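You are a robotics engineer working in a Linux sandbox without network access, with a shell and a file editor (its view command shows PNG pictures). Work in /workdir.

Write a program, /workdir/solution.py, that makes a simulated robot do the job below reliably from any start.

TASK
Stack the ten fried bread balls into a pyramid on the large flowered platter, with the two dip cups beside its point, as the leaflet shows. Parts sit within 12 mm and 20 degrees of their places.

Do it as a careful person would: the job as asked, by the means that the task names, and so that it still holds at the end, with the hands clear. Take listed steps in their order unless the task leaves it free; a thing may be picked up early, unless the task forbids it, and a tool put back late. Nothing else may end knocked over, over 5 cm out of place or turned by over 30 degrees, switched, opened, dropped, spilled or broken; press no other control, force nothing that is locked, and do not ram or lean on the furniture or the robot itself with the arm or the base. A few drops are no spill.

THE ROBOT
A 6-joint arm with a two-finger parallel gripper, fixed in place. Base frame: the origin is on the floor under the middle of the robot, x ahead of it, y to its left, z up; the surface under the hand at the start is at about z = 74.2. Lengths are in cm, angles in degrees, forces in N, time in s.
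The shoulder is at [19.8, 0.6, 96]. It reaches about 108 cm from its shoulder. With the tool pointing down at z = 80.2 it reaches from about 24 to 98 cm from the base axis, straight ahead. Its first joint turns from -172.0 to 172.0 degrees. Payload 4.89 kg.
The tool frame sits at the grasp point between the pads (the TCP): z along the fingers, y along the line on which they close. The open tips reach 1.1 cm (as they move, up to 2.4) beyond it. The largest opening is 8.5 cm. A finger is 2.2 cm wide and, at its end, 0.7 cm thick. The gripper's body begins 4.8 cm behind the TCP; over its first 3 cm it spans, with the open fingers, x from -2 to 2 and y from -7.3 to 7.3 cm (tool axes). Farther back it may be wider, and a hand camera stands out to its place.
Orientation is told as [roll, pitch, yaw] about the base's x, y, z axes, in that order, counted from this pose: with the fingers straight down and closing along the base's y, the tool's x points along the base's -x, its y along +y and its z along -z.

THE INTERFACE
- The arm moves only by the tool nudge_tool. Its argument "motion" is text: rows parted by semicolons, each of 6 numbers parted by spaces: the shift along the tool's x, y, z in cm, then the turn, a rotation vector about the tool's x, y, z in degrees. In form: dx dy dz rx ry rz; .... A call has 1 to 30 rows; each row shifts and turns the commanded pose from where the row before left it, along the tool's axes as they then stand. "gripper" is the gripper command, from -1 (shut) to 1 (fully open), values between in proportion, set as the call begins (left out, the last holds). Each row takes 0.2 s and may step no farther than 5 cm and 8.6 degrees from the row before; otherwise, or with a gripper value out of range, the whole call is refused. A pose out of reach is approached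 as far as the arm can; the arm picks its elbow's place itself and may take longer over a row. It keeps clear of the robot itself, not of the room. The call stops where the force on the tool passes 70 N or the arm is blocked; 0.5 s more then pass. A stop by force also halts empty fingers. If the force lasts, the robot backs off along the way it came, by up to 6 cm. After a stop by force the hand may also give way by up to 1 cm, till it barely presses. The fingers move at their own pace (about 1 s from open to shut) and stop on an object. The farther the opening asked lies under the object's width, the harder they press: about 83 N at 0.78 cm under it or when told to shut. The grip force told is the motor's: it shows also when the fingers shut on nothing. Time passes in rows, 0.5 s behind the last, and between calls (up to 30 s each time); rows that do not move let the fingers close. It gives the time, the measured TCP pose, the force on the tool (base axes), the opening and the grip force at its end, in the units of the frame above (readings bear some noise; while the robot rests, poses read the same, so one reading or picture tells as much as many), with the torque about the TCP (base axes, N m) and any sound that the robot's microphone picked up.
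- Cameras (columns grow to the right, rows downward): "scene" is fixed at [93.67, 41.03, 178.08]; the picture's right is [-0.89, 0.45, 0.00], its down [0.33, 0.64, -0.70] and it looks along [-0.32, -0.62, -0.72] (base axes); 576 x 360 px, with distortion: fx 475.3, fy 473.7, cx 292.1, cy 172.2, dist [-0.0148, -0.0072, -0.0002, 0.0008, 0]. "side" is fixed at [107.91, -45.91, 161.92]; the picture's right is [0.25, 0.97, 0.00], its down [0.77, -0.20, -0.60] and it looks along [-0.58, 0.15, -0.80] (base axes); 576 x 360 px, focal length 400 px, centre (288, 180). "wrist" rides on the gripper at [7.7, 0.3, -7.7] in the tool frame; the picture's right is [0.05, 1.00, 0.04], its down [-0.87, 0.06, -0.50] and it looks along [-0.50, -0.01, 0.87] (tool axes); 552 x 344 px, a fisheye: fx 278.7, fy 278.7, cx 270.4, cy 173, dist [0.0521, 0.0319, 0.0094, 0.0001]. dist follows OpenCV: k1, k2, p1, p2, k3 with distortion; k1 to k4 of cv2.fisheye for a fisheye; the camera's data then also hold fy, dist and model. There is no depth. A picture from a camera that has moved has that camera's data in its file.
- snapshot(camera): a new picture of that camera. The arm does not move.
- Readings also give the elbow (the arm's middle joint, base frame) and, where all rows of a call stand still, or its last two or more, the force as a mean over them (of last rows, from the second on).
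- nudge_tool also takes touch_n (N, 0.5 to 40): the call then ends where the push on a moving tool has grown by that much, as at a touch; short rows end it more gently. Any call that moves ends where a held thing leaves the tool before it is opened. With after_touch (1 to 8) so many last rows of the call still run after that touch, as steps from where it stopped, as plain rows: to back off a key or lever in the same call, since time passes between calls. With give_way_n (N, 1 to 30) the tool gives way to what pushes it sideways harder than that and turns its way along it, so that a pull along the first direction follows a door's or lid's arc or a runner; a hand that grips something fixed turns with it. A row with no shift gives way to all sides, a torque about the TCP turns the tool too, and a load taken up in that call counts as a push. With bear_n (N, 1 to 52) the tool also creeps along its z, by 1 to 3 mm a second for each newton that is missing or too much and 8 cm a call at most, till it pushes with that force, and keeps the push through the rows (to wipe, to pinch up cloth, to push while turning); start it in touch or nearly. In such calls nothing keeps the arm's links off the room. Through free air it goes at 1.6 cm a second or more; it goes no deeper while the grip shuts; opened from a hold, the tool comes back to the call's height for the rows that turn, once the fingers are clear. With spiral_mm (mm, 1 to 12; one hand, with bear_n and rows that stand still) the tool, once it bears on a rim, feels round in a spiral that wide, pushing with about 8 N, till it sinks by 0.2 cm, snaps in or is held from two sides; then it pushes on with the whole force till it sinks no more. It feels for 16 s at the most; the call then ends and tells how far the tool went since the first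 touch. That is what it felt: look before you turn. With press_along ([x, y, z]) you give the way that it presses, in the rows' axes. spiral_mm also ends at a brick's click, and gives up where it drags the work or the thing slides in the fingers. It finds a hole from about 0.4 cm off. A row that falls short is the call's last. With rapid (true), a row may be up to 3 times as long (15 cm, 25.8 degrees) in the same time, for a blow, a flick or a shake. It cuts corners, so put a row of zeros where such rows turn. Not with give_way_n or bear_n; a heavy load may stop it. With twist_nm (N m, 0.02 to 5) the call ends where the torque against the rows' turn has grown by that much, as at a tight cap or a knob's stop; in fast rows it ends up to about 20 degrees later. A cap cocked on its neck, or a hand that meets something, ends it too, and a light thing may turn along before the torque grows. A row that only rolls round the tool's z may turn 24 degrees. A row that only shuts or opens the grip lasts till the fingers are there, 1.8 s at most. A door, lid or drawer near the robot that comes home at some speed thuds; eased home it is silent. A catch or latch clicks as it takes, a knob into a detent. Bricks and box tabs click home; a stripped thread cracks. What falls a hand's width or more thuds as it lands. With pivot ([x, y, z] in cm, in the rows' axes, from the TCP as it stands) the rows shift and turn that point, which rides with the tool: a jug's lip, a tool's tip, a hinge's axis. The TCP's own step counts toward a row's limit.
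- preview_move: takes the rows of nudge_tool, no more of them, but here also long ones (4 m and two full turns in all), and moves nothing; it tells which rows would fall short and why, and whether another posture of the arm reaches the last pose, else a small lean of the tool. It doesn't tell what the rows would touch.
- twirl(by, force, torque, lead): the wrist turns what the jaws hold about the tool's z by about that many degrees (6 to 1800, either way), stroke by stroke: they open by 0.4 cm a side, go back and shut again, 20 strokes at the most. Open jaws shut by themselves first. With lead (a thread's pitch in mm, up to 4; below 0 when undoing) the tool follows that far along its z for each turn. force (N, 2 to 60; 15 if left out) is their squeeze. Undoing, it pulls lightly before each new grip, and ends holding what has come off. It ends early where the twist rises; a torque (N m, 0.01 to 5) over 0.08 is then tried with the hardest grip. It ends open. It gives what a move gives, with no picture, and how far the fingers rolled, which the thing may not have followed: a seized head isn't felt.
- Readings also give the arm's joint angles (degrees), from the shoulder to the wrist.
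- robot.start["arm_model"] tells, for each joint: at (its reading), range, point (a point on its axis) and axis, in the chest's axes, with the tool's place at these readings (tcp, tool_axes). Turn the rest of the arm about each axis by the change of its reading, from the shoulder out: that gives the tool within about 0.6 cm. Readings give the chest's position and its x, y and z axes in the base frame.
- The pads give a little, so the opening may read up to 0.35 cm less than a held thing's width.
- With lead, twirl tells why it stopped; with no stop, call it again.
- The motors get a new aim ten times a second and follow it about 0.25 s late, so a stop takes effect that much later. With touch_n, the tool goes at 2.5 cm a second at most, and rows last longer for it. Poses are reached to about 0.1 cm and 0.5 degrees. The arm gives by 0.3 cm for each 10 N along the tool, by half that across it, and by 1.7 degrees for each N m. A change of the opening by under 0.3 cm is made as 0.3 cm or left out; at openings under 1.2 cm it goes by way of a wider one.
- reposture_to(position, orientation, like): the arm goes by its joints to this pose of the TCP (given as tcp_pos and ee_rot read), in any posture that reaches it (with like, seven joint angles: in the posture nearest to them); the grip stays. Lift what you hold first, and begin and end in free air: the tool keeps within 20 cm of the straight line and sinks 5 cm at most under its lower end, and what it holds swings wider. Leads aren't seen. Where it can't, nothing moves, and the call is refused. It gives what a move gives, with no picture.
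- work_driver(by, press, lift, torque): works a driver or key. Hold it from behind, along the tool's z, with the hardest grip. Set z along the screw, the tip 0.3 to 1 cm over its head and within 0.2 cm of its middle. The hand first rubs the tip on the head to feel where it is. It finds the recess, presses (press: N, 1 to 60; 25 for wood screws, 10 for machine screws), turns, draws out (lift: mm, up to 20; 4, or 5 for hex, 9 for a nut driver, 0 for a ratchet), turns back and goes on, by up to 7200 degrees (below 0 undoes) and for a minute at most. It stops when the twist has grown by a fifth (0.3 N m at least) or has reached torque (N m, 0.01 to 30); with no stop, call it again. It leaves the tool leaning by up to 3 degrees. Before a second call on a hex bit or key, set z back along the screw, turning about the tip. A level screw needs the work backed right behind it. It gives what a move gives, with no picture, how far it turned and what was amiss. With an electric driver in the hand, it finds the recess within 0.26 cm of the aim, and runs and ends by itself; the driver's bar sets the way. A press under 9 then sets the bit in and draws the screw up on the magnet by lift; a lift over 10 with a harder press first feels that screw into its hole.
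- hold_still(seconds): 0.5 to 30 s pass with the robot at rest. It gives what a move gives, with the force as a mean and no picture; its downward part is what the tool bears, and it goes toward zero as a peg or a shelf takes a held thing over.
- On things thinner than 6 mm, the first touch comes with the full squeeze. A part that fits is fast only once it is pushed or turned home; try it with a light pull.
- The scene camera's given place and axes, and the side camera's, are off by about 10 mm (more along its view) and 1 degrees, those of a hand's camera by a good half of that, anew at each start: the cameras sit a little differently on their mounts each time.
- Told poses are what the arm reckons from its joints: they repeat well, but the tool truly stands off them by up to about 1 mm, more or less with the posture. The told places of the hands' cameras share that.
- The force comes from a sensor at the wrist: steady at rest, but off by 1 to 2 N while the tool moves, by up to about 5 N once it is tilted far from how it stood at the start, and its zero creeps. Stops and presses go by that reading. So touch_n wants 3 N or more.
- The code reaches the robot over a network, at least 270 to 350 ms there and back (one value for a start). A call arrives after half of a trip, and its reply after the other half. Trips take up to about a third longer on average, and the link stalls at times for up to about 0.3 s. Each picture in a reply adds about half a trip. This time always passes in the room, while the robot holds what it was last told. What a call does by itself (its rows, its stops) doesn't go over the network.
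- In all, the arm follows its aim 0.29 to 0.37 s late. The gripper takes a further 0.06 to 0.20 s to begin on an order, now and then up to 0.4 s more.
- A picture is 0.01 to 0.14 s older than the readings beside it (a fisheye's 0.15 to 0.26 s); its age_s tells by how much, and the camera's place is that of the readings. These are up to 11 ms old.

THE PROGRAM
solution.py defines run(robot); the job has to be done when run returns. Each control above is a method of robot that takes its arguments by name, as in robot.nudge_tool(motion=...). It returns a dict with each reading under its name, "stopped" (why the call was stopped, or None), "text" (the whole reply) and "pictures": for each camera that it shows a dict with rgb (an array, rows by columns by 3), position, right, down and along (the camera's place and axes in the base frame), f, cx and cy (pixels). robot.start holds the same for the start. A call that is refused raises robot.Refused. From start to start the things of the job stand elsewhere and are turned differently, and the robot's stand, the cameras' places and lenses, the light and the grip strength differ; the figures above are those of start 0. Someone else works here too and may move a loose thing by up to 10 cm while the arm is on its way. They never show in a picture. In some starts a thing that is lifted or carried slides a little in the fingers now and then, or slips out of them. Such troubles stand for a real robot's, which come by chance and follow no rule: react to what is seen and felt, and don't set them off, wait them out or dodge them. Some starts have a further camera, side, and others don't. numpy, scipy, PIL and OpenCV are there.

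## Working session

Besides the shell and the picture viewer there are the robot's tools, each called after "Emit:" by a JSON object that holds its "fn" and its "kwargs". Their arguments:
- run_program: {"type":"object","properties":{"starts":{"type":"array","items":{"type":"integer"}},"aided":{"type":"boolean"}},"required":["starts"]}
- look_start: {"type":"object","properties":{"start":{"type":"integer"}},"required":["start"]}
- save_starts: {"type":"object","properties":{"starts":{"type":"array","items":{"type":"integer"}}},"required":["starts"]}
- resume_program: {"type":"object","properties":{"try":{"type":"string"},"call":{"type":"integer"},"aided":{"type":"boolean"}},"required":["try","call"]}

Start 0 reads:
clock: 0.0
tcp_pos: [22.03, -58.7, 101.15]
ee_rot: [0.0, 0.0, 0.0]
wrist_force: [0.0, 0.0, 0.0]
moment: [0.0, 0.0, 0.0]
grip_width: 8.52
grip_force: 0.0
joint angles: [-87.5, 16.2, 0.0, 90.8, 107.0, 90.0, -87.5]
elbow: [7.16, -11.81, 136.8]
chest position: [0.0, 0.0, 96.0]
chest axes: [[1.0, 0.0, 0.0], [0.0, 1.0, 0.0], [0.0, 0.0, 1.0]]
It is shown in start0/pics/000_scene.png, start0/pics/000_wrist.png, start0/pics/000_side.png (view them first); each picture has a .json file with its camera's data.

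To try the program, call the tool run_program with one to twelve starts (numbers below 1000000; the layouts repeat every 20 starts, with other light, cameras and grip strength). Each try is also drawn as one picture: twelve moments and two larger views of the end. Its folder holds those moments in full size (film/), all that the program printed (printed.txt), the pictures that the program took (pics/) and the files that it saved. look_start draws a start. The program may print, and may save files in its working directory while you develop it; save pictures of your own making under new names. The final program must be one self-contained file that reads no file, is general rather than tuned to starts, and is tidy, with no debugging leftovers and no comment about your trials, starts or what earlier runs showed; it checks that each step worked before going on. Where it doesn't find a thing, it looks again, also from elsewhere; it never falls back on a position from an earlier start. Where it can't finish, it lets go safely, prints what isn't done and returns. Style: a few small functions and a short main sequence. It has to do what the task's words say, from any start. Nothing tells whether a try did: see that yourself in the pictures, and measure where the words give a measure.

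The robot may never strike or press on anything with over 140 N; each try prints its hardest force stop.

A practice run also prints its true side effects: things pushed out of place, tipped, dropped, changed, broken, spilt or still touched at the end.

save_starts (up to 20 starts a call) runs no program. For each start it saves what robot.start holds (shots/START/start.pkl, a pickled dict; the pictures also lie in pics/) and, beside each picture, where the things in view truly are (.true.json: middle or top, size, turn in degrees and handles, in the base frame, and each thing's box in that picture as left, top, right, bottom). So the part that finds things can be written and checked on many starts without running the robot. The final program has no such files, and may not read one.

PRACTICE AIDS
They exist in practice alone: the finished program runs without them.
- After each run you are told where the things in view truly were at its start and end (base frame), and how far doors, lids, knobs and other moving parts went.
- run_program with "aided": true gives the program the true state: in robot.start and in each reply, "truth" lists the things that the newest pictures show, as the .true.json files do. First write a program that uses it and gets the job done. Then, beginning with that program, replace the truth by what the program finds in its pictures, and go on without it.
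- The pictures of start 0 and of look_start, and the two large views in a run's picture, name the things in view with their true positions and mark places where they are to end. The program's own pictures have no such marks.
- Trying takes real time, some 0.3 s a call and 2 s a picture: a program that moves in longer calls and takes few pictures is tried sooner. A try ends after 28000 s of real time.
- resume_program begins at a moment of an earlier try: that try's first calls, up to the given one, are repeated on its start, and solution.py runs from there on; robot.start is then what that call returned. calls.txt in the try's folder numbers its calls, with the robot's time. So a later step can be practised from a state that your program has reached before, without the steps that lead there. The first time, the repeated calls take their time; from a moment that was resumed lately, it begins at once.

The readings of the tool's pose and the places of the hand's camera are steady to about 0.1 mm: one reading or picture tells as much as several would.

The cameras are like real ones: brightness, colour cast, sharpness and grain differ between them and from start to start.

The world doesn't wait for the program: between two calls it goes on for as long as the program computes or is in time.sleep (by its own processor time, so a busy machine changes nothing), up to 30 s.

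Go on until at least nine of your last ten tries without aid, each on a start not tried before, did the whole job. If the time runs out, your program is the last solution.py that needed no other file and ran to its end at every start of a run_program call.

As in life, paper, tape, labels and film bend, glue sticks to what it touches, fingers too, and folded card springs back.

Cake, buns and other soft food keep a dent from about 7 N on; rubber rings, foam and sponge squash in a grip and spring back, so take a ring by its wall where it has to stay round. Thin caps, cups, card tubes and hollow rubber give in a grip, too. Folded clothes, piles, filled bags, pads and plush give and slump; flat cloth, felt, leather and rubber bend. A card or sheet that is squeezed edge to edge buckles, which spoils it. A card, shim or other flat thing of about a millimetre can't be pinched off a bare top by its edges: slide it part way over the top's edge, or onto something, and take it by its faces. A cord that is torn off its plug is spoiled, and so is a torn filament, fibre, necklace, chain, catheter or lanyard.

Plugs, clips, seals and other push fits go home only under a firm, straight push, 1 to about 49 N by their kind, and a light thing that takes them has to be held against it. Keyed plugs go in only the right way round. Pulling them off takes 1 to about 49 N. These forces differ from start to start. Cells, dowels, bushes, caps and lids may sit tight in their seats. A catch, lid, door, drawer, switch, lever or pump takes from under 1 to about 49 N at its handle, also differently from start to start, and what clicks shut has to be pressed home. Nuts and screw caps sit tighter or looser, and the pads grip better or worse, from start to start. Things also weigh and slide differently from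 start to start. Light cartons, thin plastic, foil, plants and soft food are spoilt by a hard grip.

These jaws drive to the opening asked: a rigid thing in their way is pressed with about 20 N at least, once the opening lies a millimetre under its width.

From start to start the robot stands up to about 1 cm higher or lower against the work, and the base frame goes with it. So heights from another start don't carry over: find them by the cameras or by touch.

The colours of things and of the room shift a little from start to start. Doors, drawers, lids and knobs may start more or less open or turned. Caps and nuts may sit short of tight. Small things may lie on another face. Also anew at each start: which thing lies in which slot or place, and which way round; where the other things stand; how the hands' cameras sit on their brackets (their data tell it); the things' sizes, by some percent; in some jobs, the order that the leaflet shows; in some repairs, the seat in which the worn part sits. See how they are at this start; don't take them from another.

```bash
cd /workdir && ls -laR . | head -50 && for f in start0/pics/*.json; do echo $f; cat $f; echo; done; nproc; python3 -c "import cv2,scipy,numpy;print(cv2.__version__,scipy.__version__,numpy.__version__)"
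```

```text
.:
total 16
drwxr-xr-x  4 agent agent 4096 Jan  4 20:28 .
drwxr-xr-x 22 root  root  4096 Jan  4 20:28 ..
drwxr-xr-x  2 agent agent 4096 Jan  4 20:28 pics
drwxr-xr-x  3 agent agent 4096 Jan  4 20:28 start0

./pics:
total 8
drwxr-xr-x 2 agent agent 4096 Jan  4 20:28 .
drwxr-xr-x 4 agent agent 4096 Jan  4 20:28 ..

./start0:
total 12
drwxr-xr-x 3 agent agent 4096 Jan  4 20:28 .
drwxr-xr-x 4 agent agent 4096 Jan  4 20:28 ..
drwxr-xr-x 2 agent agent 4096 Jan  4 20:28 pics

./start0/pics:
total 1088
drwxr-xr-x 2 agent agent   4096 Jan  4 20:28 .
drwxr-xr-x 3 agent agent   4096 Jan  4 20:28 ..
-rw-r--r-- 1 agent agent    275 Jan  1  1970 000_scene.json
-rw-r--r-- 1 agent agent 378244 Jan  1  1970 000_scene.png
-rw-r--r-- 1 agent agent    196 Jan  1  1970 000_side.json
-rw-r--r-- 1 agent agent 376441 Jan  1  1970 000_side.png
-rw-r--r-- 1 agent agent    271 Jan  1  1970 000_wrist.json
-rw-r--r-- 1 agent agent 335809 Jan  1  1970 000_wrist.png
start0/pics/000_scene.json
{"position": [93.67, 41.03, 178.08], "right": [-0.8906, 0.4547, 0.0], "down": [0.3255, 0.6376, -0.6982], "along": [-0.3175, -0.6219, -0.7159], "f": 475.3, "cx": 292.1, "cy": 172.2, "fy": 473.7, "dist": [-0.0148, -0.0072, -0.0002, 0.0008, 0], "model": "radial", "age_s": 0.04}
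start0/pics/000_side.json
{"position": [107.91, -45.91, 161.92], "right": [0.2516, 0.9678, 0.0], "down": [0.7733, -0.2011, -0.6013], "along": [-0.5819, 0.1513, -0.799], "f": 400.4, "cx": 288.0, "cy": 180.0, "age_s": 0.056}
start0/pics/000_wrist.json
{"position": [14.33, -58.34, 109.0], "right": [-0.0458, 0.9982, -0.0408], "down": [0.8661, 0.06, 0.4961], "along": [0.4977, -0.0126, -0.8673], "f": 278.7, "cx": 270.4, "cy": 173.0, "fy": 278.7, "dist": [0.0521, 0.0319, 0.0094, 0.0001], "model": "fisheye", "age_s": 0.248}
2
4.12.0 1.16.1 2.3.5
```

View /workdir/start0/pics/000_scene.png

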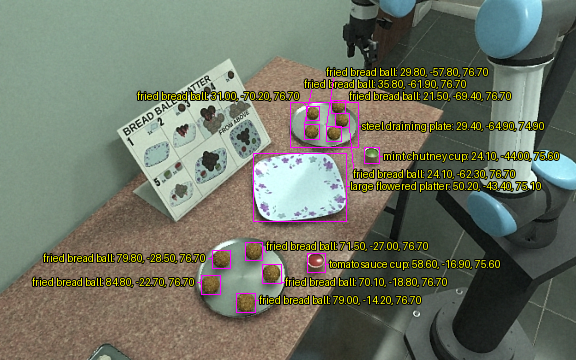

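View /workdir/start0/pics/000_wrist.png

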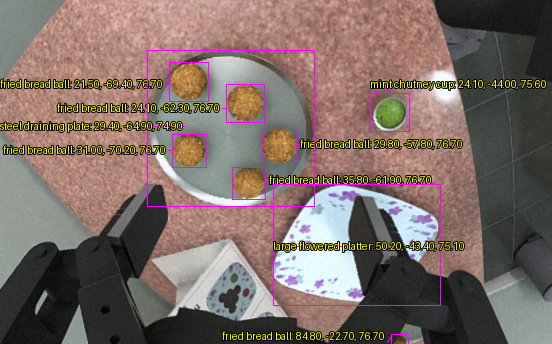

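View /workdir/start0/pics/000_side.png

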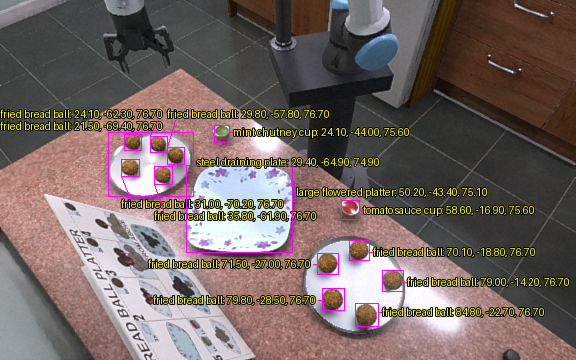

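Emit:
{"fn": "save_starts", "kwargs": {"starts": [0,1,2,3,4,5,6,7,8,9,10,11,12,13,14,15,16,17,18,19]}}

```text
shots/0: start.pkl, pics/000_scene.true.json, pics/000_wrist.true.json, pics/000_side.true.json
shots/1: start.pkl, pics/000_scene.true.json, pics/000_wrist.true.json, pics/000_side.true.json
shots/2: start.pkl, pics/000_scene.true.json, pics/000_wrist.true.json, pics/000_side.true.json
shots/3: start.pkl, pics/000_scene.true.json, pics/000_wrist.true.json, pics/000_side.true.json
shots/4: start.pkl, pics/000_scene.true.json, pics/000_wrist.true.json, pics/000_side.true.json
shots/5: start.pkl, pics/000_scene.true.json, pics/000_wrist.true.json, pics/000_side.true.json
shots/6: start.pkl, pics/000_scene.true.json, pics/000_wrist.true.json, pics/000_side.true.json
shots/7: start.pkl, pics/000_scene.true.json, pics/000_wrist.true.json, pics/000_side.true.json
shots/8: start.pkl, pics/000_scene.true.json, pics/000_wrist.true.json, pics/000_side.true.json
shots/9: start.pkl, pics/000_scene.true.json, pics/000_wrist.true.json, pics/000_side.true.json
shots/10: start.pkl, pics/000_scene.true.json, pics/000_wrist.true.json, pics/000_side.true.json
shots/11: start.pkl, pics/000_scene.true.json, pics/000_wrist.true.json, pics/000_side.true.json
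shots/12: start.pkl, pics/000_scene.true.json, pics/000_wrist.true.json, pics/000_side.true.json
shots/13: start.pkl, pics/000_scene.true.json, pics/000_wrist.true.json, pics/000_side.true.json
shots/14: start.pkl, pics/000_scene.true.json, pics/000_wrist.true.json, pics/000_side.true.json
shots/15: start.pkl, pics/000_scene.true.json, pics/000_wrist.true.json, pics/000_side.true.json
shots/16: start.pkl, pics/000_scene.true.json, pics/000_wrist.true.json, pics/000_side.true.json
shots/17: start.pkl, pics/000_scene.true.json, pics/000_wrist.true.json, pics/000_side.true.json
shots/18: start.pkl, pics/000_scene.true.json, pics/000_wrist.true.json, pics/000_side.true.json
shots/19: start.pkl, pics/000_scene.true.json, pics/000_wrist.true.json, pics/000_side.true.json
```

Emit:
{"fn": "look_start", "kwargs": {"start": 1}}

```text
clock: 0.0
tcp_pos: [36.81, -50.04, 107.09]
ee_rot: [0.0, 0.0, 0.0]
wrist_force: [0.0, 0.0, 0.0]
moment: [0.0, 0.0, 0.0]
grip_width: 8.52
grip_force: 0.1
joint angles: [-71.6, 11.6, 0.0, 87.8, 99.4, 90.0, -71.6]
elbow: [9.4, -7.9, 137.61]
chest position: [-0.0, -0.01, 96.01]
chest axes: [[1.0, 0.0, 0.0], [0.0, 1.0, 0.0], [0.0, 0.0, 1.0]]
pictures: runs/002_start1/pics/000_scene.png, runs/002_start1/pics/000_wrist.png, runs/002_start1/pics/000_side.png
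```

```bash
cd /workdir && ls -R shots/0 && cat shots/0/pics/000_scene.true.json && python3 -c "
import pickle
d=pickle.load(open('shots/0/start.pkl','rb'))
for k,v in d.items():
    if k=='pictures':
        for c,p in v.items():
            print(c,{kk:(vv if kk!='rgb' else (type(vv),vv.shape,vv.dtype)) for kk,vv in p.items()})
    else: print(k,':',v)
"
```

```text
shots/0:
pics
start.pkl

shots/0/pics:
000_scene.json
000_scene.png
000_scene.true.json
000_side.json
000_side.png
000_side.true.json
000_wrist.json
000_wrist.png
000_wrist.true.json
{"time_s": 0.0, "things": [{"name": "fried bread ball", "centre": [21.5, -69.4, 76.7], "size": [4.3, 4.3, 4.2], "yaw": -47.0, "tilt": 0, "foot_top_z": [74.6, 78.8], "box": [331, 100, 345, 113]}, {"name": "fried bread ball", "centre": [79.8, -28.5, 76.7], "size": [4.3, 4.3, 4.2], "yaw": -14.0, "tilt": 0, "foot_top_z": [74.6, 78.8], "box": [212, 250, 230, 268]}, {"name": "fried bread ball", "centre": [31.0, -70.2, 76.7], "size": [4.3, 4.3, 4.2], "yaw": -89.0, "tilt": 0, "foot_top_z": [74.6, 78.8], "box": [306, 106, 319, 120]}, {"name": "fried bread ball", "centre": [84.8, -22.7, 76.7], "size": [4.3, 4.3, 4.2], "yaw": -7.0, "tilt": 0, "foot_top_z": [74.6, 78.8], "box": [201, 275, 220, 294]}, {"name": "fried bread ball", "centre": [35.8, -61.9, 76.7], "size": [4.3, 4.3, 4.2], "yaw": 168.0, "tilt": 0, "foot_top_z": [74.6, 78.8], "box": [304, 124, 319, 139]}, {"name": "fried bread ball", "centre": [79.0, -14.2, 76.7], "size": [4.3, 4.3, 4.2], "yaw": -71.0, "tilt": 0, "foot_top_z": [74.6, 78.8], "box": [236, 293, 255, 312]}, {"name": "fried bread ball", "centre": [29.8, -57.8, 76.7], "size": [4.3, 4.3, 4.2], "yaw": -63.0, "tilt": 0, "foot_top_z": [74.6, 78.8], "box": [326, 126, 341, 141]}, {"name": "fried bread ball", "centre": [70.1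, -18.8, 76.7], "size": [4.3, 4.3, 4.2], "yaw": 21.0, "tilt": 0, "foot_top_z": [74.6, 78.8], "box": [262, 264, 281, 283]}, {"name": "fried bread ball", "centre": [24.1, -62.3, 76.7], "size": [4.3, 4.3, 4.2], "yaw": -80.0, "tilt": 0, "foot_top_z": [74.6, 78.8], "box": [335, 113, 349, 127]}, {"name": "fried bread ball", "centre": [71.5, -27.0, 76.7], "size": [4.3, 4.3, 4.2], "yaw": 34.0, "tilt": 0, "foot_top_z": [74.6, 78.8], "box": [245, 242, 262, 260]}, {"name": "tomato sauce cup", "centre": [58.6, -16.9, 75.6], "size": [4.3, 4.3, 2.9], "yaw": 107.0, "tilt": 0, "foot_top_z": [74.2, 77.1], "box": [307, 253, 325, 272]}, {"name": "mint chutney cup", "centre": [24.1, -44.0, 75.6], "size": [4.3, 4.3, 2.9], "yaw": 115.0, "tilt": 0, "foot_top_z": [74.2, 77.1], "box": [364, 147, 379, 163]}, {"name": "steel draining plate", "centre": [29.4, -64.9, 74.9], "size": [23.2, 22.8, 1.5], "yaw": 24.0, "tilt": 0, "foot_top_z": [74.2, 75.6], "box": [290, 102, 358, 147]}, {"name": "large flowered platter", "centre": [50.2, -43.4, 75.1], "size": [26.3, 26.3, 1.8], "yaw": 163.0, "tilt": 0, "foot_top_z": [74.2, 75.9], "box": [253, 153, 346, 221]}]}stopped : None
text : clock: 0.0
tcp_pos: [22.03, -58.7, 101.15]
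ee_rot: [0.0, 0.0, 0.0]
wrist_force: [0.0, 0.0, 0.0]
moment: [0.0, 0.0, 0.0]
grip_width: 8.52
grip_force: 0.0
joint angles: [-87.5, 16.2, 0.0, 90.8, 107.0, 90.0, -87.5]
elbow: [7.16, -11.81, 136.8]
chest position: [0.0, 0.0, 96.0]
chest axes: [[1.0, 0.0, 0.0], [0.0, 1.0, 0.0], [0.0, 0.0, 1.0]]
clock : 0.0
tcp_pos : [22.03, -58.7, 101.15]
ee_rot : [0.0, 0.0, 0.0]
wrist_force : [0.0, 0.0, 0.0]
moment : [0.0, 0.0, 0.0]
grip_width : 8.52
grip_force : 0.0
joint angles : [-87.5, 16.2, 0.0, 90.8, 107.0, 90.0, -87.5]
elbow : [7.16, -11.81, 136.8]
chest position : [0.0, 0.0, 96.0]
chest axes : [[1.0, 0.0, 0.0], [0.0, 1.0, 0.0], [0.0, 0.0, 1.0]]
scene {'position': array([ 93.67,  41.03, 178.08]), 'right': array([-0.8906,  0.4547,  0.    ]), 'down': array([ 0.3255,  0.6376, -0.6982]), 'along': array([-0.3175, -0.6219, -0.7159]), 'f': 475.3, 'cx': 292.1, 'cy': 172.2, 'fy': 473.7, 'dist': array([-0.0148, -0.0072, -0.0002,  0.0008,  0.    ]), 'model': 'radial', 'age_s': 0.04, 'rgb': (<class 'numpy.ndarray'>, (360, 576, 3), dtype('uint8'))}
wrist {'position': array([ 14.33, -58.34, 109.  ]), 'right': array([-0.0458,  0.9982, -0.0408]), 'down': array([0.8661, 0.06  , 0.4961]), 'along': array([ 0.4977, -0.0126, -0.8673]), 'f': 278.7, 'cx': 270.4, 'cy': 173.0, 'fy': 278.7, 'dist': array([0.0521, 0.0319, 0.0094, 0.0001]), 'model': 'fisheye', 'age_s': 0.248, 'rgb': (<class 'numpy.ndarray'>, (344, 552, 3), dtype('uint8'))}
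side {'position': array([107.91, -45.91, 161.92]), 'right': array([0.2516, 0.9678, 0.    ]), 'down': array([ 0.7733, -0.2011, -0.6013]), 'along': array([-0.5819,  0.1513, -0.799 ]), 'f': 400.4, 'cx': 288.0, 'cy': 180.0, 'age_s': 0.056, 'rgb': (<class 'numpy.ndarray'>, (360, 576, 3), dtype('uint8'))}
arm_model : {'at': [-87.47, 16.22, 0.0, 90.78, 107.0, 89.98, -87.46], 'range': [[-170.0, 170.0], [-95.0, 112.0], [0.0, 0.0], [2.0, 164.0], [-66.0, 273.0], [-170.0, 170.0], [-175.0, 175.0]], 'point': [[6.0, 0.0, 0.0], [19.79, 0.61, 0.0], [19.79, 0.61, 0.0], [7.22, -11.83, 40.81], [8.88, -49.28, 29.35], [21.57, -48.72, 29.35], [22.01, -58.71, 19.35]], 'axis': [[0.0, 0.0, 1.0], [0.999, 0.0442, 0.0], [0.0, 0.0, 0.0], [0.999, 0.0442, 0.0], [-0.999, -0.0442, 0.0], [-0.0442, 0.999, 0.0001], [0.0003, 0.0001, -1.0]], 'slides': [False, False, False, False, False, False, False], 'tcp': [22.02, -58.7, 5.14], 'tool_axes': [[-1.0, 0.0001, -0.0003], [0.0001, 1.0, 0.0001], [0.0003, 0.0001, -1.0]]}
```

View /workdir/runs/002_start1/pics/000_scene.png

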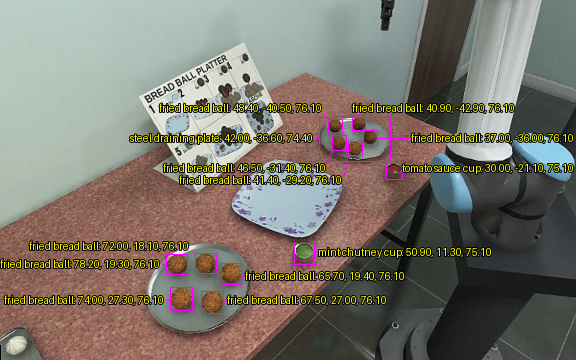

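```bash
cd /workdir && mkdir -p dev && cat > dev/sheet.py <<'E'
import pickle,numpy as np,cv2,json
from PIL import Image
for cam in ['scene','wrist','side']:
  for part in range(2):
    ims=[]
    for s in range(part*10,part*10+10):
        d=pickle.load(open(f'shots/{s}/start.pkl','rb'))
        im=d['pictures'][cam]['rgb'].copy() if cam in d['pictures'] else np.zeros((360,576,3),np.uint8)
        if part==0 and cam=='wrist' or 1: pass
        im=cv2.resize(im,(576,360))
        cv2.putText(im,str(s),(5,25),0,0.9,(255,255,0),2)
        ims.append(im)
    ims+= [np.zeros_like(ims[0])]*2
    Image.fromarray(np.vstack([np.hstack(ims[i*3:i*3+3]) for i in range(4)])).save(f'dev/sheet_{cam}{part}.png')
for s in range(20):
    d=pickle.load(open(f'shots/{s}/start.pkl','rb'))
    print(s,d['tcp_pos'],d['ee_rot'],d['joint angles'],[(c,p['rgb'].shape,p.get('model'),p['f']) for c,p in d['pictures'].items()])
    th={}
    for c in d['pictures']:
        for t in json.load(open(f'shots/{s}/pics/000_{c}.true.json'))['things']:
            th[(t['name'],tuple(t['centre']))]=t
    seen=0
    for t in th.values():
        if 'ball' in t['name']:
            seen+=1
            if seen>1: continue
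        print('    ',t['name'],t['centre'],t['size'],t['yaw'],t['foot_top_z'],[k for k in t if k not in('name','centre','size','yaw','tilt','foot_top_z','box')])
    print('     balls',seen,set(tuple(t['size']) for t in th.values() if 'ball' in t['name']))
E
python3 dev/sheet.py
```

```text
0 [22.03, -58.7, 101.15] [0.0, 0.0, 0.0] [-87.5, 16.2, 0.0, 90.8, 107.0, 90.0, -87.5] [('scene', (360, 576, 3), 'radial', 475.3), ('wrist', (344, 552, 3), 'fisheye', 278.7), ('side', (360, 576, 3), None, 400.4)]
     fried bread ball [21.5, -69.4, 76.7] [4.3, 4.3, 4.2] -47.0 [74.6, 78.8] []
     tomato sauce cup [58.6, -16.9, 75.6] [4.3, 4.3, 2.9] 107.0 [74.2, 77.1] []
     mint chutney cup [24.1, -44.0, 75.6] [4.3, 4.3, 2.9] 115.0 [74.2, 77.1] []
     steel draining plate [29.4, -64.9, 74.9] [23.2, 22.8, 1.5] 24.0 [74.2, 75.6] []
     large flowered platter [50.2, -43.4, 75.1] [26.3, 26.3, 1.8] 163.0 [74.2, 75.9] []
     balls 10 {(4.3, 4.3, 4.2)}
1 [36.81, -50.04, 107.09] [0.0, 0.0, 0.0] [-71.6, 11.6, 0.0, 87.8, 99.4, 90.0, -71.6] [('scene', (360, 576, 3), 'radial', 382.7), ('wrist', (344, 552, 3), 'fisheye', 282.2), ('side', (360, 576, 3), None, 477.2)]
     fried bread ball [40.9, -42.9, 76.1] [4.1, 4.1, 4.0] -135.0 [74.1, 78.1] []
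     tomato sauce cup [30.0, -21.1, 75.1] [4.1, 4.1, 2.8] -136.0 [73.7, 76.5] []
     mint chutney cup [50.9, 11.3, 75.1] [4.1, 4.1, 2.8] 43.0 [73.7, 76.5] []
     steel draining plate [42.0, -36.6, 74.4] [22.3, 21.9, 1.3] 52.0 [73.7, 75.0] []
     balls 10 {(4.1, 4.1, 4.0)}
2 [55.2, -13.44, 105.16] [0.0, 0.0, -0.1] [-30.5, 1.5, 0.0, 101.9, 103.4, 90.0, -30.4] [('scene', (360, 576, 3), 'radial', 411.5), ('wrist', (344, 552, 3), 'fisheye', 288.8), ('side', (360, 576, 3), None, 494.5)]
     fried bread ball [15.0, -61.5, 77.1] [4.4, 4.4, 4.3] 31.0 [74.9, 79.2] []
     tomato sauce cup [56.4, -15.9, 76.1] [4.4, 4.4, 3.0] 178.0 [74.5, 77.6] []
     mint chutney cup [20.3, -35.0, 76.1] [4.4, 4.4, 3.0] 37.0 [74.5, 77.6] []
     steel draining plate [71.6, -25.5, 75.2] [22.5, 22.2, 1.3] 41.0 [74.5, 75.8] []
     large flowered platter [45.6, -42.0, 75.5] [27.1, 27.1, 1.8] -150.0 [74.5, 76.4] []
     balls 10 {(4.4, 4.4, 4.3)}
3 [55.68, 6.56, 98.74] [0.1, 0.1, 0.0] [-8.0, 3.1, 0.0, 110.1, 113.1, 89.9, -8.1] [('scene', (360, 576, 3), 'radial', 349.3), ('wrist', (344, 552, 3), 'fisheye', 272.1), ('side', (360, 576, 3), None, 383.2)]
     fried bread ball [12.2, -57.4, 75.8] [4.7, 4.7, 4.6] -59.0 [73.5, 78.1] []
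     tomato sauce cup [35.5, -21.9, 74.7] [4.8, 4.8, 3.2] 148.0 [73.1, 76.4] []
     mint chutney cup [58.1, -8.3, 74.7] [4.8, 4.8, 3.2] 107.0 [73.1, 76.4] []
     steel draining plate [77.4, -17.8, 73.7] [21.9, 21.6, 1.3] 29.0 [73.1, 74.4] []
     balls 10 {(4.7, 4.7, 4.6)}
4 [56.04, 1.43, 107.3] [0.0, 0.0, -0.2] [-13.9, -0.4, 0.0, 100.7, 100.3, 90.0, -13.7] [('scene', (360, 576, 3), 'radial', 422.1), ('wrist', (344, 552, 3), 'fisheye', 293.6), ('side', (360, 576, 3), None, 420.8)]
     fried bread ball [37.9, -44.2, 76.3] [4.6, 4.6, 4.5] 83.0 [74.1, 78.5] []
     tomato sauce cup [51.3, 11.0, 75.3] [4.6, 4.6, 3.2] -134.0 [73.7, 76.8] []
     mint chutney cup [27.1, -27.2, 75.3] [4.6, 4.6, 3.2] -121.0 [73.7, 76.8] []
     large flowered platter [57.0, -11.6, 74.6] [28.2, 28.2, 1.9] -131.0 [73.7, 75.6] []
     steel draining plate [72.0, 18.2, 74.4] [21.6, 21.3, 1.4] 50.0 [73.7, 75.0] []
     balls 10 {(4.6, 4.6, 4.5)}
5 [54.44, 8.46, 105.56] [0.0, 0.0, 0.0] [-5.9, -1.2, 0.0, 104.1, 102.9, 90.0, -5.9] [('scene', (360, 576, 3), 'radial', 382.1), ('wrist', (344, 552, 3), 'fisheye', 292.3), ('side', (360, 576, 3), None, 366.9)]
     fried bread ball [38.0, -60.4, 76.4] [4.5, 4.5, 4.4] 58.0 [74.2, 78.6] []
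     tomato sauce cup [31.7, -37.9, 75.3] [4.6, 4.6, 3.1] 16.0 [73.8, 76.9] []
     mint chutney cup [67.3, 2.4, 75.3] [4.6, 4.6, 3.1] -19.0 [73.8, 76.9] []
     balls 10 {(4.5, 4.5, 4.4)}
6 [41.27, -36.1, 99.82] [-0.1, 0.0, 0.0] [-61.0, 3.0, 0.0, 108.6, 111.7, 90.0, -61.0] [('scene', (360, 576, 3), 'radial', 321.9), ('wrist', (344, 552, 3), 'fisheye', 276.3), ('side', (360, 576, 3), None, 494.5)]
     fried bread ball [33.8, -58.0, 77.0] [4.7, 4.7, 4.6] 98.0 [74.7, 79.3] []
     tomato sauce cup [70.1, -4.0, 75.9] [4.7, 4.7, 3.2] -11.0 [74.3, 77.5] []
     mint chutney cup [48.4, -23.2, 75.9] [4.7, 4.7, 3.2] 172.0 [74.3, 77.5] []
     steel draining plate [40.1, -52.5, 75.0] [22.0, 21.6, 1.4] 23.0 [74.3, 75.7] []
     large flowered platter [67.4, -32.7, 75.3] [28.7, 28.7, 1.9] -140.0 [74.3, 76.2] []
     balls 10 {(4.7, 4.7, 4.6)}
7 [35.02, -52.73, 98.46] [0.0, 0.0, 0.0] [-74.0, 16.6, 0.0, 94.5, 111.0, 90.0, -74.1] [('scene', (360, 576, 3), 'radial', 369.0), ('wrist', (344, 552, 3), 'fisheye', 281.8), ('side', (360, 576, 3), None, 494.5)]
     fried bread ball [31.2, -61.2, 75.9] [4.1, 4.1, 4.0] 80.0 [73.9, 77.8] []
     tomato sauce cup [71.7, -10.1, 74.9] [4.1, 4.1, 2.8] 3.0 [73.5, 76.3] []
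     mint chutney cup [43.1, -22.8, 74.9] [4.1, 4.1, 2.8] -33.0 [73.5, 76.3] []
     steel draining plate [32.5, -54.7, 74.1] [20.1, 19.8, 1.3] 70.0 [73.5, 74.8] []
     platter leaflet [64.0, -68.7, 86.8] [42.0, 19.3, 26.5] -151.0 [73.5, 100.0] []
     large flowered platter [57.2, -34.4, 74.3] [25.1, 25.1, 1.7] -150.0 [73.5, 75.2] []
     balls 10 {(4.1, 4.1, 4.0)}
8 [51.84, -19.16, 99.91] [0.0, 0.0, 0.0] [-38.3, 1.9, 0.0, 109.6, 111.5, 90.0, -38.3] [('scene', (360, 576, 3), 'radial', 395.0), ('wrist', (344, 552, 3), 'fisheye', 272.8), ('side', (360, 576, 3), None, 465.0)]
     fried bread ball [36.4, -53.1, 75.9] [4.5, 4.5, 4.3] -56.0 [73.7, 78.1] []
     tomato sauce cup [67.6, -5.0, 74.9] [4.5, 4.5, 3.1] -160.0 [73.3, 76.4] []
     mint chutney cup [31.2, -33.1, 74.9] [4.5, 4.5, 3.1] -87.0 [73.3, 76.4] []
     large flowered platter [60.0, -27.0, 74.2] [27.4, 27.4, 1.8] -168.0 [73.3, 75.2] []
     steel draining plate [40.2, -48.3, 74.0] [20.2, 19.9, 1.3] 34.0 [73.3, 74.7] []
     balls 10 {(4.5, 4.5, 4.3)}
9 [56.06, 1.31, 107.68] [0.0, -0.1, -0.1] [-14.0, -0.6, 0.0, 100.3, 99.8, 90.0, -13.9] [('scene', (360, 576, 3), 'radial', 368.0), ('wrist', (344, 552, 3), 'fisheye', 256.7), ('side', (360, 576, 3), None, 494.5)]
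     fried bread ball [32.8, -66.7, 77.2] [4.3, 4.3, 4.2] 2.0 [75.1, 79.3] []
     tomato sauce cup [30.8, -37.0, 76.1] [4.3, 4.3, 3.0] 106.0 [74.7, 77.6] []
     mint chutney cup [72.8, -9.3, 76.1] [4.3, 4.3, 3.0] 141.0 [74.7, 77.6] []
     balls 10 {(4.3, 4.3, 4.2)}
10 [54.53, 6.2, 102.15] [0.0, 0.0, 0.0] [-8.6, -0.3, 0.0, 108.3, 108.0, 90.0, -8.6] [('scene', (360, 576, 3), 'radial', 481.0), ('wrist', (344, 552, 3), 'fisheye', 260.6), ('side', (360, 576, 3), None, 366.3)]
     fried bread ball [43.8, -42.2, 76.1] [4.1, 4.1, 3.9] -26.0 [74.1, 78.1] []
     tomato sauce cup [50.1, 5.3, 75.1] [4.1, 4.1, 2.8] 88.0 [73.7, 76.5] []
     mint chutney cup [48.4, -1.5, 75.1] [4.1, 4.1, 2.8] -106.0 [73.7, 76.5] []
     large flowered platter [62.1, -12.9, 74.6] [24.8, 24.8, 1.7] -126.0 [73.7, 75.4] []
     steel draining plate [76.1, 8.4, 74.4] [21.1, 20.7, 1.3] 87.0 [73.7, 75.1] []
     balls 10 {(4.1, 4.1, 3.9)}
11 [42.69, -39.54, 100.85] [0.0, 0.0, 0.0] [-61.5, 7.2, 0.0, 102.4, 109.6, 90.1, -61.5] [('scene', (360, 576, 3), 'radial', 471.5), ('wrist', (344, 552, 3), 'fisheye', 257.0), ('side', (360, 576, 3), None, 494.5)]
     fried bread ball [63.2, -44.8, 76.4] [4.5, 4.5, 4.3] -65.0 [74.2, 78.6] []
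     tomato sauce cup [58.4, -8.1, 75.3] [4.5, 4.5, 3.1] 149.0 [73.8, 76.9] []
     mint chutney cup [80.2, 16.2, 75.3] [4.5, 4.5, 3.1] 63.0 [73.8, 76.9] []
     steel draining plate [65.0, -40.7, 74.5] [22.7, 22.3, 1.4] 67.0 [73.8, 75.2] []
     balls 10 {(4.5, 4.5, 4.3)}
12 [55.27, 9.02, 103.35] [-0.2, 0.2, 0.0] [-5.1, 0.9, 0.0, 105.2, 106.0, 90.2, -5.1] [('scene', (360, 576, 3), 'radial', 360.4), ('wrist', (344, 552, 3), 'fisheye', 280.7), ('side', (360, 576, 3), None, 494.5)]
     fried bread ball [32.9, -62.4, 75.8] [4.5, 4.5, 4.3] -32.0 [73.7, 78.0] []
     tomato sauce cup [68.4, -4.5, 74.8] [4.5, 4.5, 3.1] -47.0 [73.3, 76.3] []
     mint chutney cup [34.2, -35.6, 74.8] [4.5, 4.5, 3.1] 72.0 [73.3, 76.3] []
     balls 10 {(4.5, 4.5, 4.3)}
13 [48.39, -28.85, 104.12] [0.0, 0.0, 0.0] [-49.4, 2.2, 0.0, 102.9, 105.1, 90.0, -49.4] [('scene', (360, 576, 3), 'radial', 439.0), ('wrist', (344, 552, 3), 'fisheye', 274.2), ('side', (360, 576, 3), None, 494.5)]
     fried bread ball [37.9, -52.1, 77.5] [4.7, 4.7, 4.6] 85.0 [75.2, 79.8] []
     tomato sauce cup [34.7, -25.9, 76.4] [4.8, 4.8, 3.2] -124.0 [74.8, 78.0] []
     mint chutney cup [53.9, 2.2, 76.4] [4.8, 4.8, 3.2] 147.0 [74.8, 78.0] []
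     large flowered platter [62.0, -17.7, 75.8] [29.0, 29.0, 1.9] -131.0 [74.8, 76.7] []
     steel draining plate [41.9, -47.2, 75.4] [20.1, 19.8, 1.3] 41.0 [74.8, 76.1] []
     balls 10 {(4.7, 4.7, 4.6)}
14 [43.45, -36.14, 105.9] [0.0, 0.0, 0.0] [-58.9, 2.7, 0.0, 99.6, 102.3, 90.0, -59.0] [('scene', (360, 576, 3), 'radial', 380.3), ('wrist', (344, 552, 3), 'fisheye', 264.3), ('side', (360, 576, 3), None, 494.5)]
     fried bread ball [48.7, -45.4, 75.5] [4.4, 4.4, 4.3] -54.0 [73.4, 77.7] []
     tomato sauce cup [46.4, -23.5, 74.5] [4.4, 4.4, 3.0] 107.0 [73.0, 76.0] []
     mint chutney cup [72.0, 3.6, 74.5] [4.4, 4.4, 3.0] -116.0 [73.0, 76.0] []
     steel draining plate [49.1, -42.1, 73.7] [20.0, 19.7, 1.3] 64.0 [73.0, 74.3] []
     balls 10 {(4.4, 4.4, 4.3)}
15 [34.12, -32.14, 104.15] [0.0, 0.0, 0.0] [-67.1, -10.1, 0.0, 114.1, 103.9, 90.0, -67.1] [('scene', (360, 576, 3), 'radial', 376.8), ('wrist', (344, 552, 3), 'fisheye', 296.3), ('side', (360, 576, 3), None, 494.5)]
     fried bread ball [38.1, -46.7, 77.0] [4.7, 4.7, 4.5] -8.0 [74.8, 79.3] []
     tomato sauce cup [63.4, 13.7, 76.0] [4.7, 4.7, 3.2] 161.0 [74.4, 77.6] []
     mint chutney cup [39.4, -17.3, 76.0] [4.7, 4.7, 3.2] 120.0 [74.4, 77.6] []
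     steel draining plate [38.4, -40.6, 75.0] [21.6, 21.3, 1.3] 64.0 [74.4, 75.7] []
     large flowered platter [62.5, -19.3, 75.4] [28.5, 28.5, 1.9] -142.0 [74.4, 76.3] []
     balls 10 {(4.7, 4.7, 4.5)}
16 [55.98, 1.65, 102.04] [0.0, 0.0, 0.0] [-13.6, 1.3, 0.0, 106.9, 108.2, 90.0, -13.6] [('scene', (360, 576, 3), 'radial', 430.0), ('wrist', (344, 552, 3), 'fisheye', 281.1), ('side', (360, 576, 3), None, 327.6)]
     fried bread ball [28.1, -70.0, 76.8] [4.3, 4.3, 4.2] 145.0 [74.8, 78.9] []
     tomato sauce cup [53.1, -18.9, 75.8] [4.3, 4.3, 2.9] 37.0 [74.4, 77.3] []
     mint chutney cup [24.1, -39.5, 75.8] [4.3, 4.3, 2.9] -89.0 [74.4, 77.3] []
     steel draining plate [75.2, -19.5, 75.0] [20.8, 20.5, 1.4] 36.0 [74.4, 75.7] []
     balls 10 {(4.3, 4.3, 4.2)}
17 [48.02, -12.22, 108.11] [0.0, 0.0, 0.0] [-34.0, -9.7, 0.0, 107.9, 98.2, 90.0, -34.1] [('scene', (360, 576, 3), 'radial', 443.9), ('wrist', (344, 552, 3), 'fisheye', 265.9), ('side', (360, 576, 3), None, 494.5)]
     fried bread ball [40.8, -47.2, 76.5] [4.2, 4.2, 4.0] 119.0 [74.4, 78.5] []
     tomato sauce cup [31.9, -28.8, 75.4] [4.2, 4.2, 2.8] 125.0 [74.0, 76.9] []
     mint chutney cup [65.9, 15.9, 75.4] [4.2, 4.2, 2.8] -99.0 [74.0, 76.9] []
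     large flowered platter [62.8, -15.4, 74.9] [25.5, 25.5, 1.7] -119.0 [74.0, 75.7] []
     balls 10 {(4.2, 4.2, 4.0)}
18 [36.88, -44.46, 101.32] [0.0, 0.0, 0.0] [-69.5, 7.2, 0.0, 101.6, 108.8, 90.0, -69.5] [('scene', (360, 576, 3), 'radial', 352.9), ('wrist', (344, 552, 3), 'fisheye', 262.9), ('side', (360, 576, 3), None, 494.5)]
     fried bread ball [21.1, -65.9, 75.7] [4.5, 4.5, 4.4] 170.0 [73.5, 77.9] []
     tomato sauce cup [51.6, -13.8, 74.7] [4.5, 4.5, 3.1] 22.0 [73.1, 76.2] []
     mint chutney cup [24.5, -33.4, 74.7] [4.5, 4.5, 3.1] 114.0 [73.1, 76.2] []
     large flowered platter [52.6, -35.2, 74.0] [27.5, 27.5, 1.8] -134.0 [73.1, 75.0] []
     steel draining plate [27.1, -60.1, 73.8] [23.2, 22.8, 1.4] 39.0 [73.1, 74.5] []
     balls 10 {(4.5, 4.5, 4.4)}
19 [27.33, -44.47, 107.02] [0.1, 0.0, -0.1] [-80.2, -1.4, 0.0, 102.1, 100.6, 90.0, -80.1] [('scene', (360, 576, 3), 'radial', 438.3), ('wrist', (344, 552, 3), 'fisheye', 282.1), ('side', (360, 576, 3), None, 494.5)]
     fried bread ball [54.3, -58.5, 77.3] [4.7, 4.7, 4.6] -90.0 [75.0, 79.6] []
     tomato sauce cup [41.9, -28.9, 76.2] [4.7, 4.7, 3.2] -26.0 [74.6, 77.9] []
     mint chutney cup [73.1, 1.7, 76.2] [4.7, 4.7, 3.2] -50.0 [74.6, 77.9] []
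     steel draining plate [57.9, -51.0, 75.3] [21.8, 21.5, 1.3] 48.0 [74.6, 75.9] []
     balls 10 {(4.7, 4.7, 4.6)}
```

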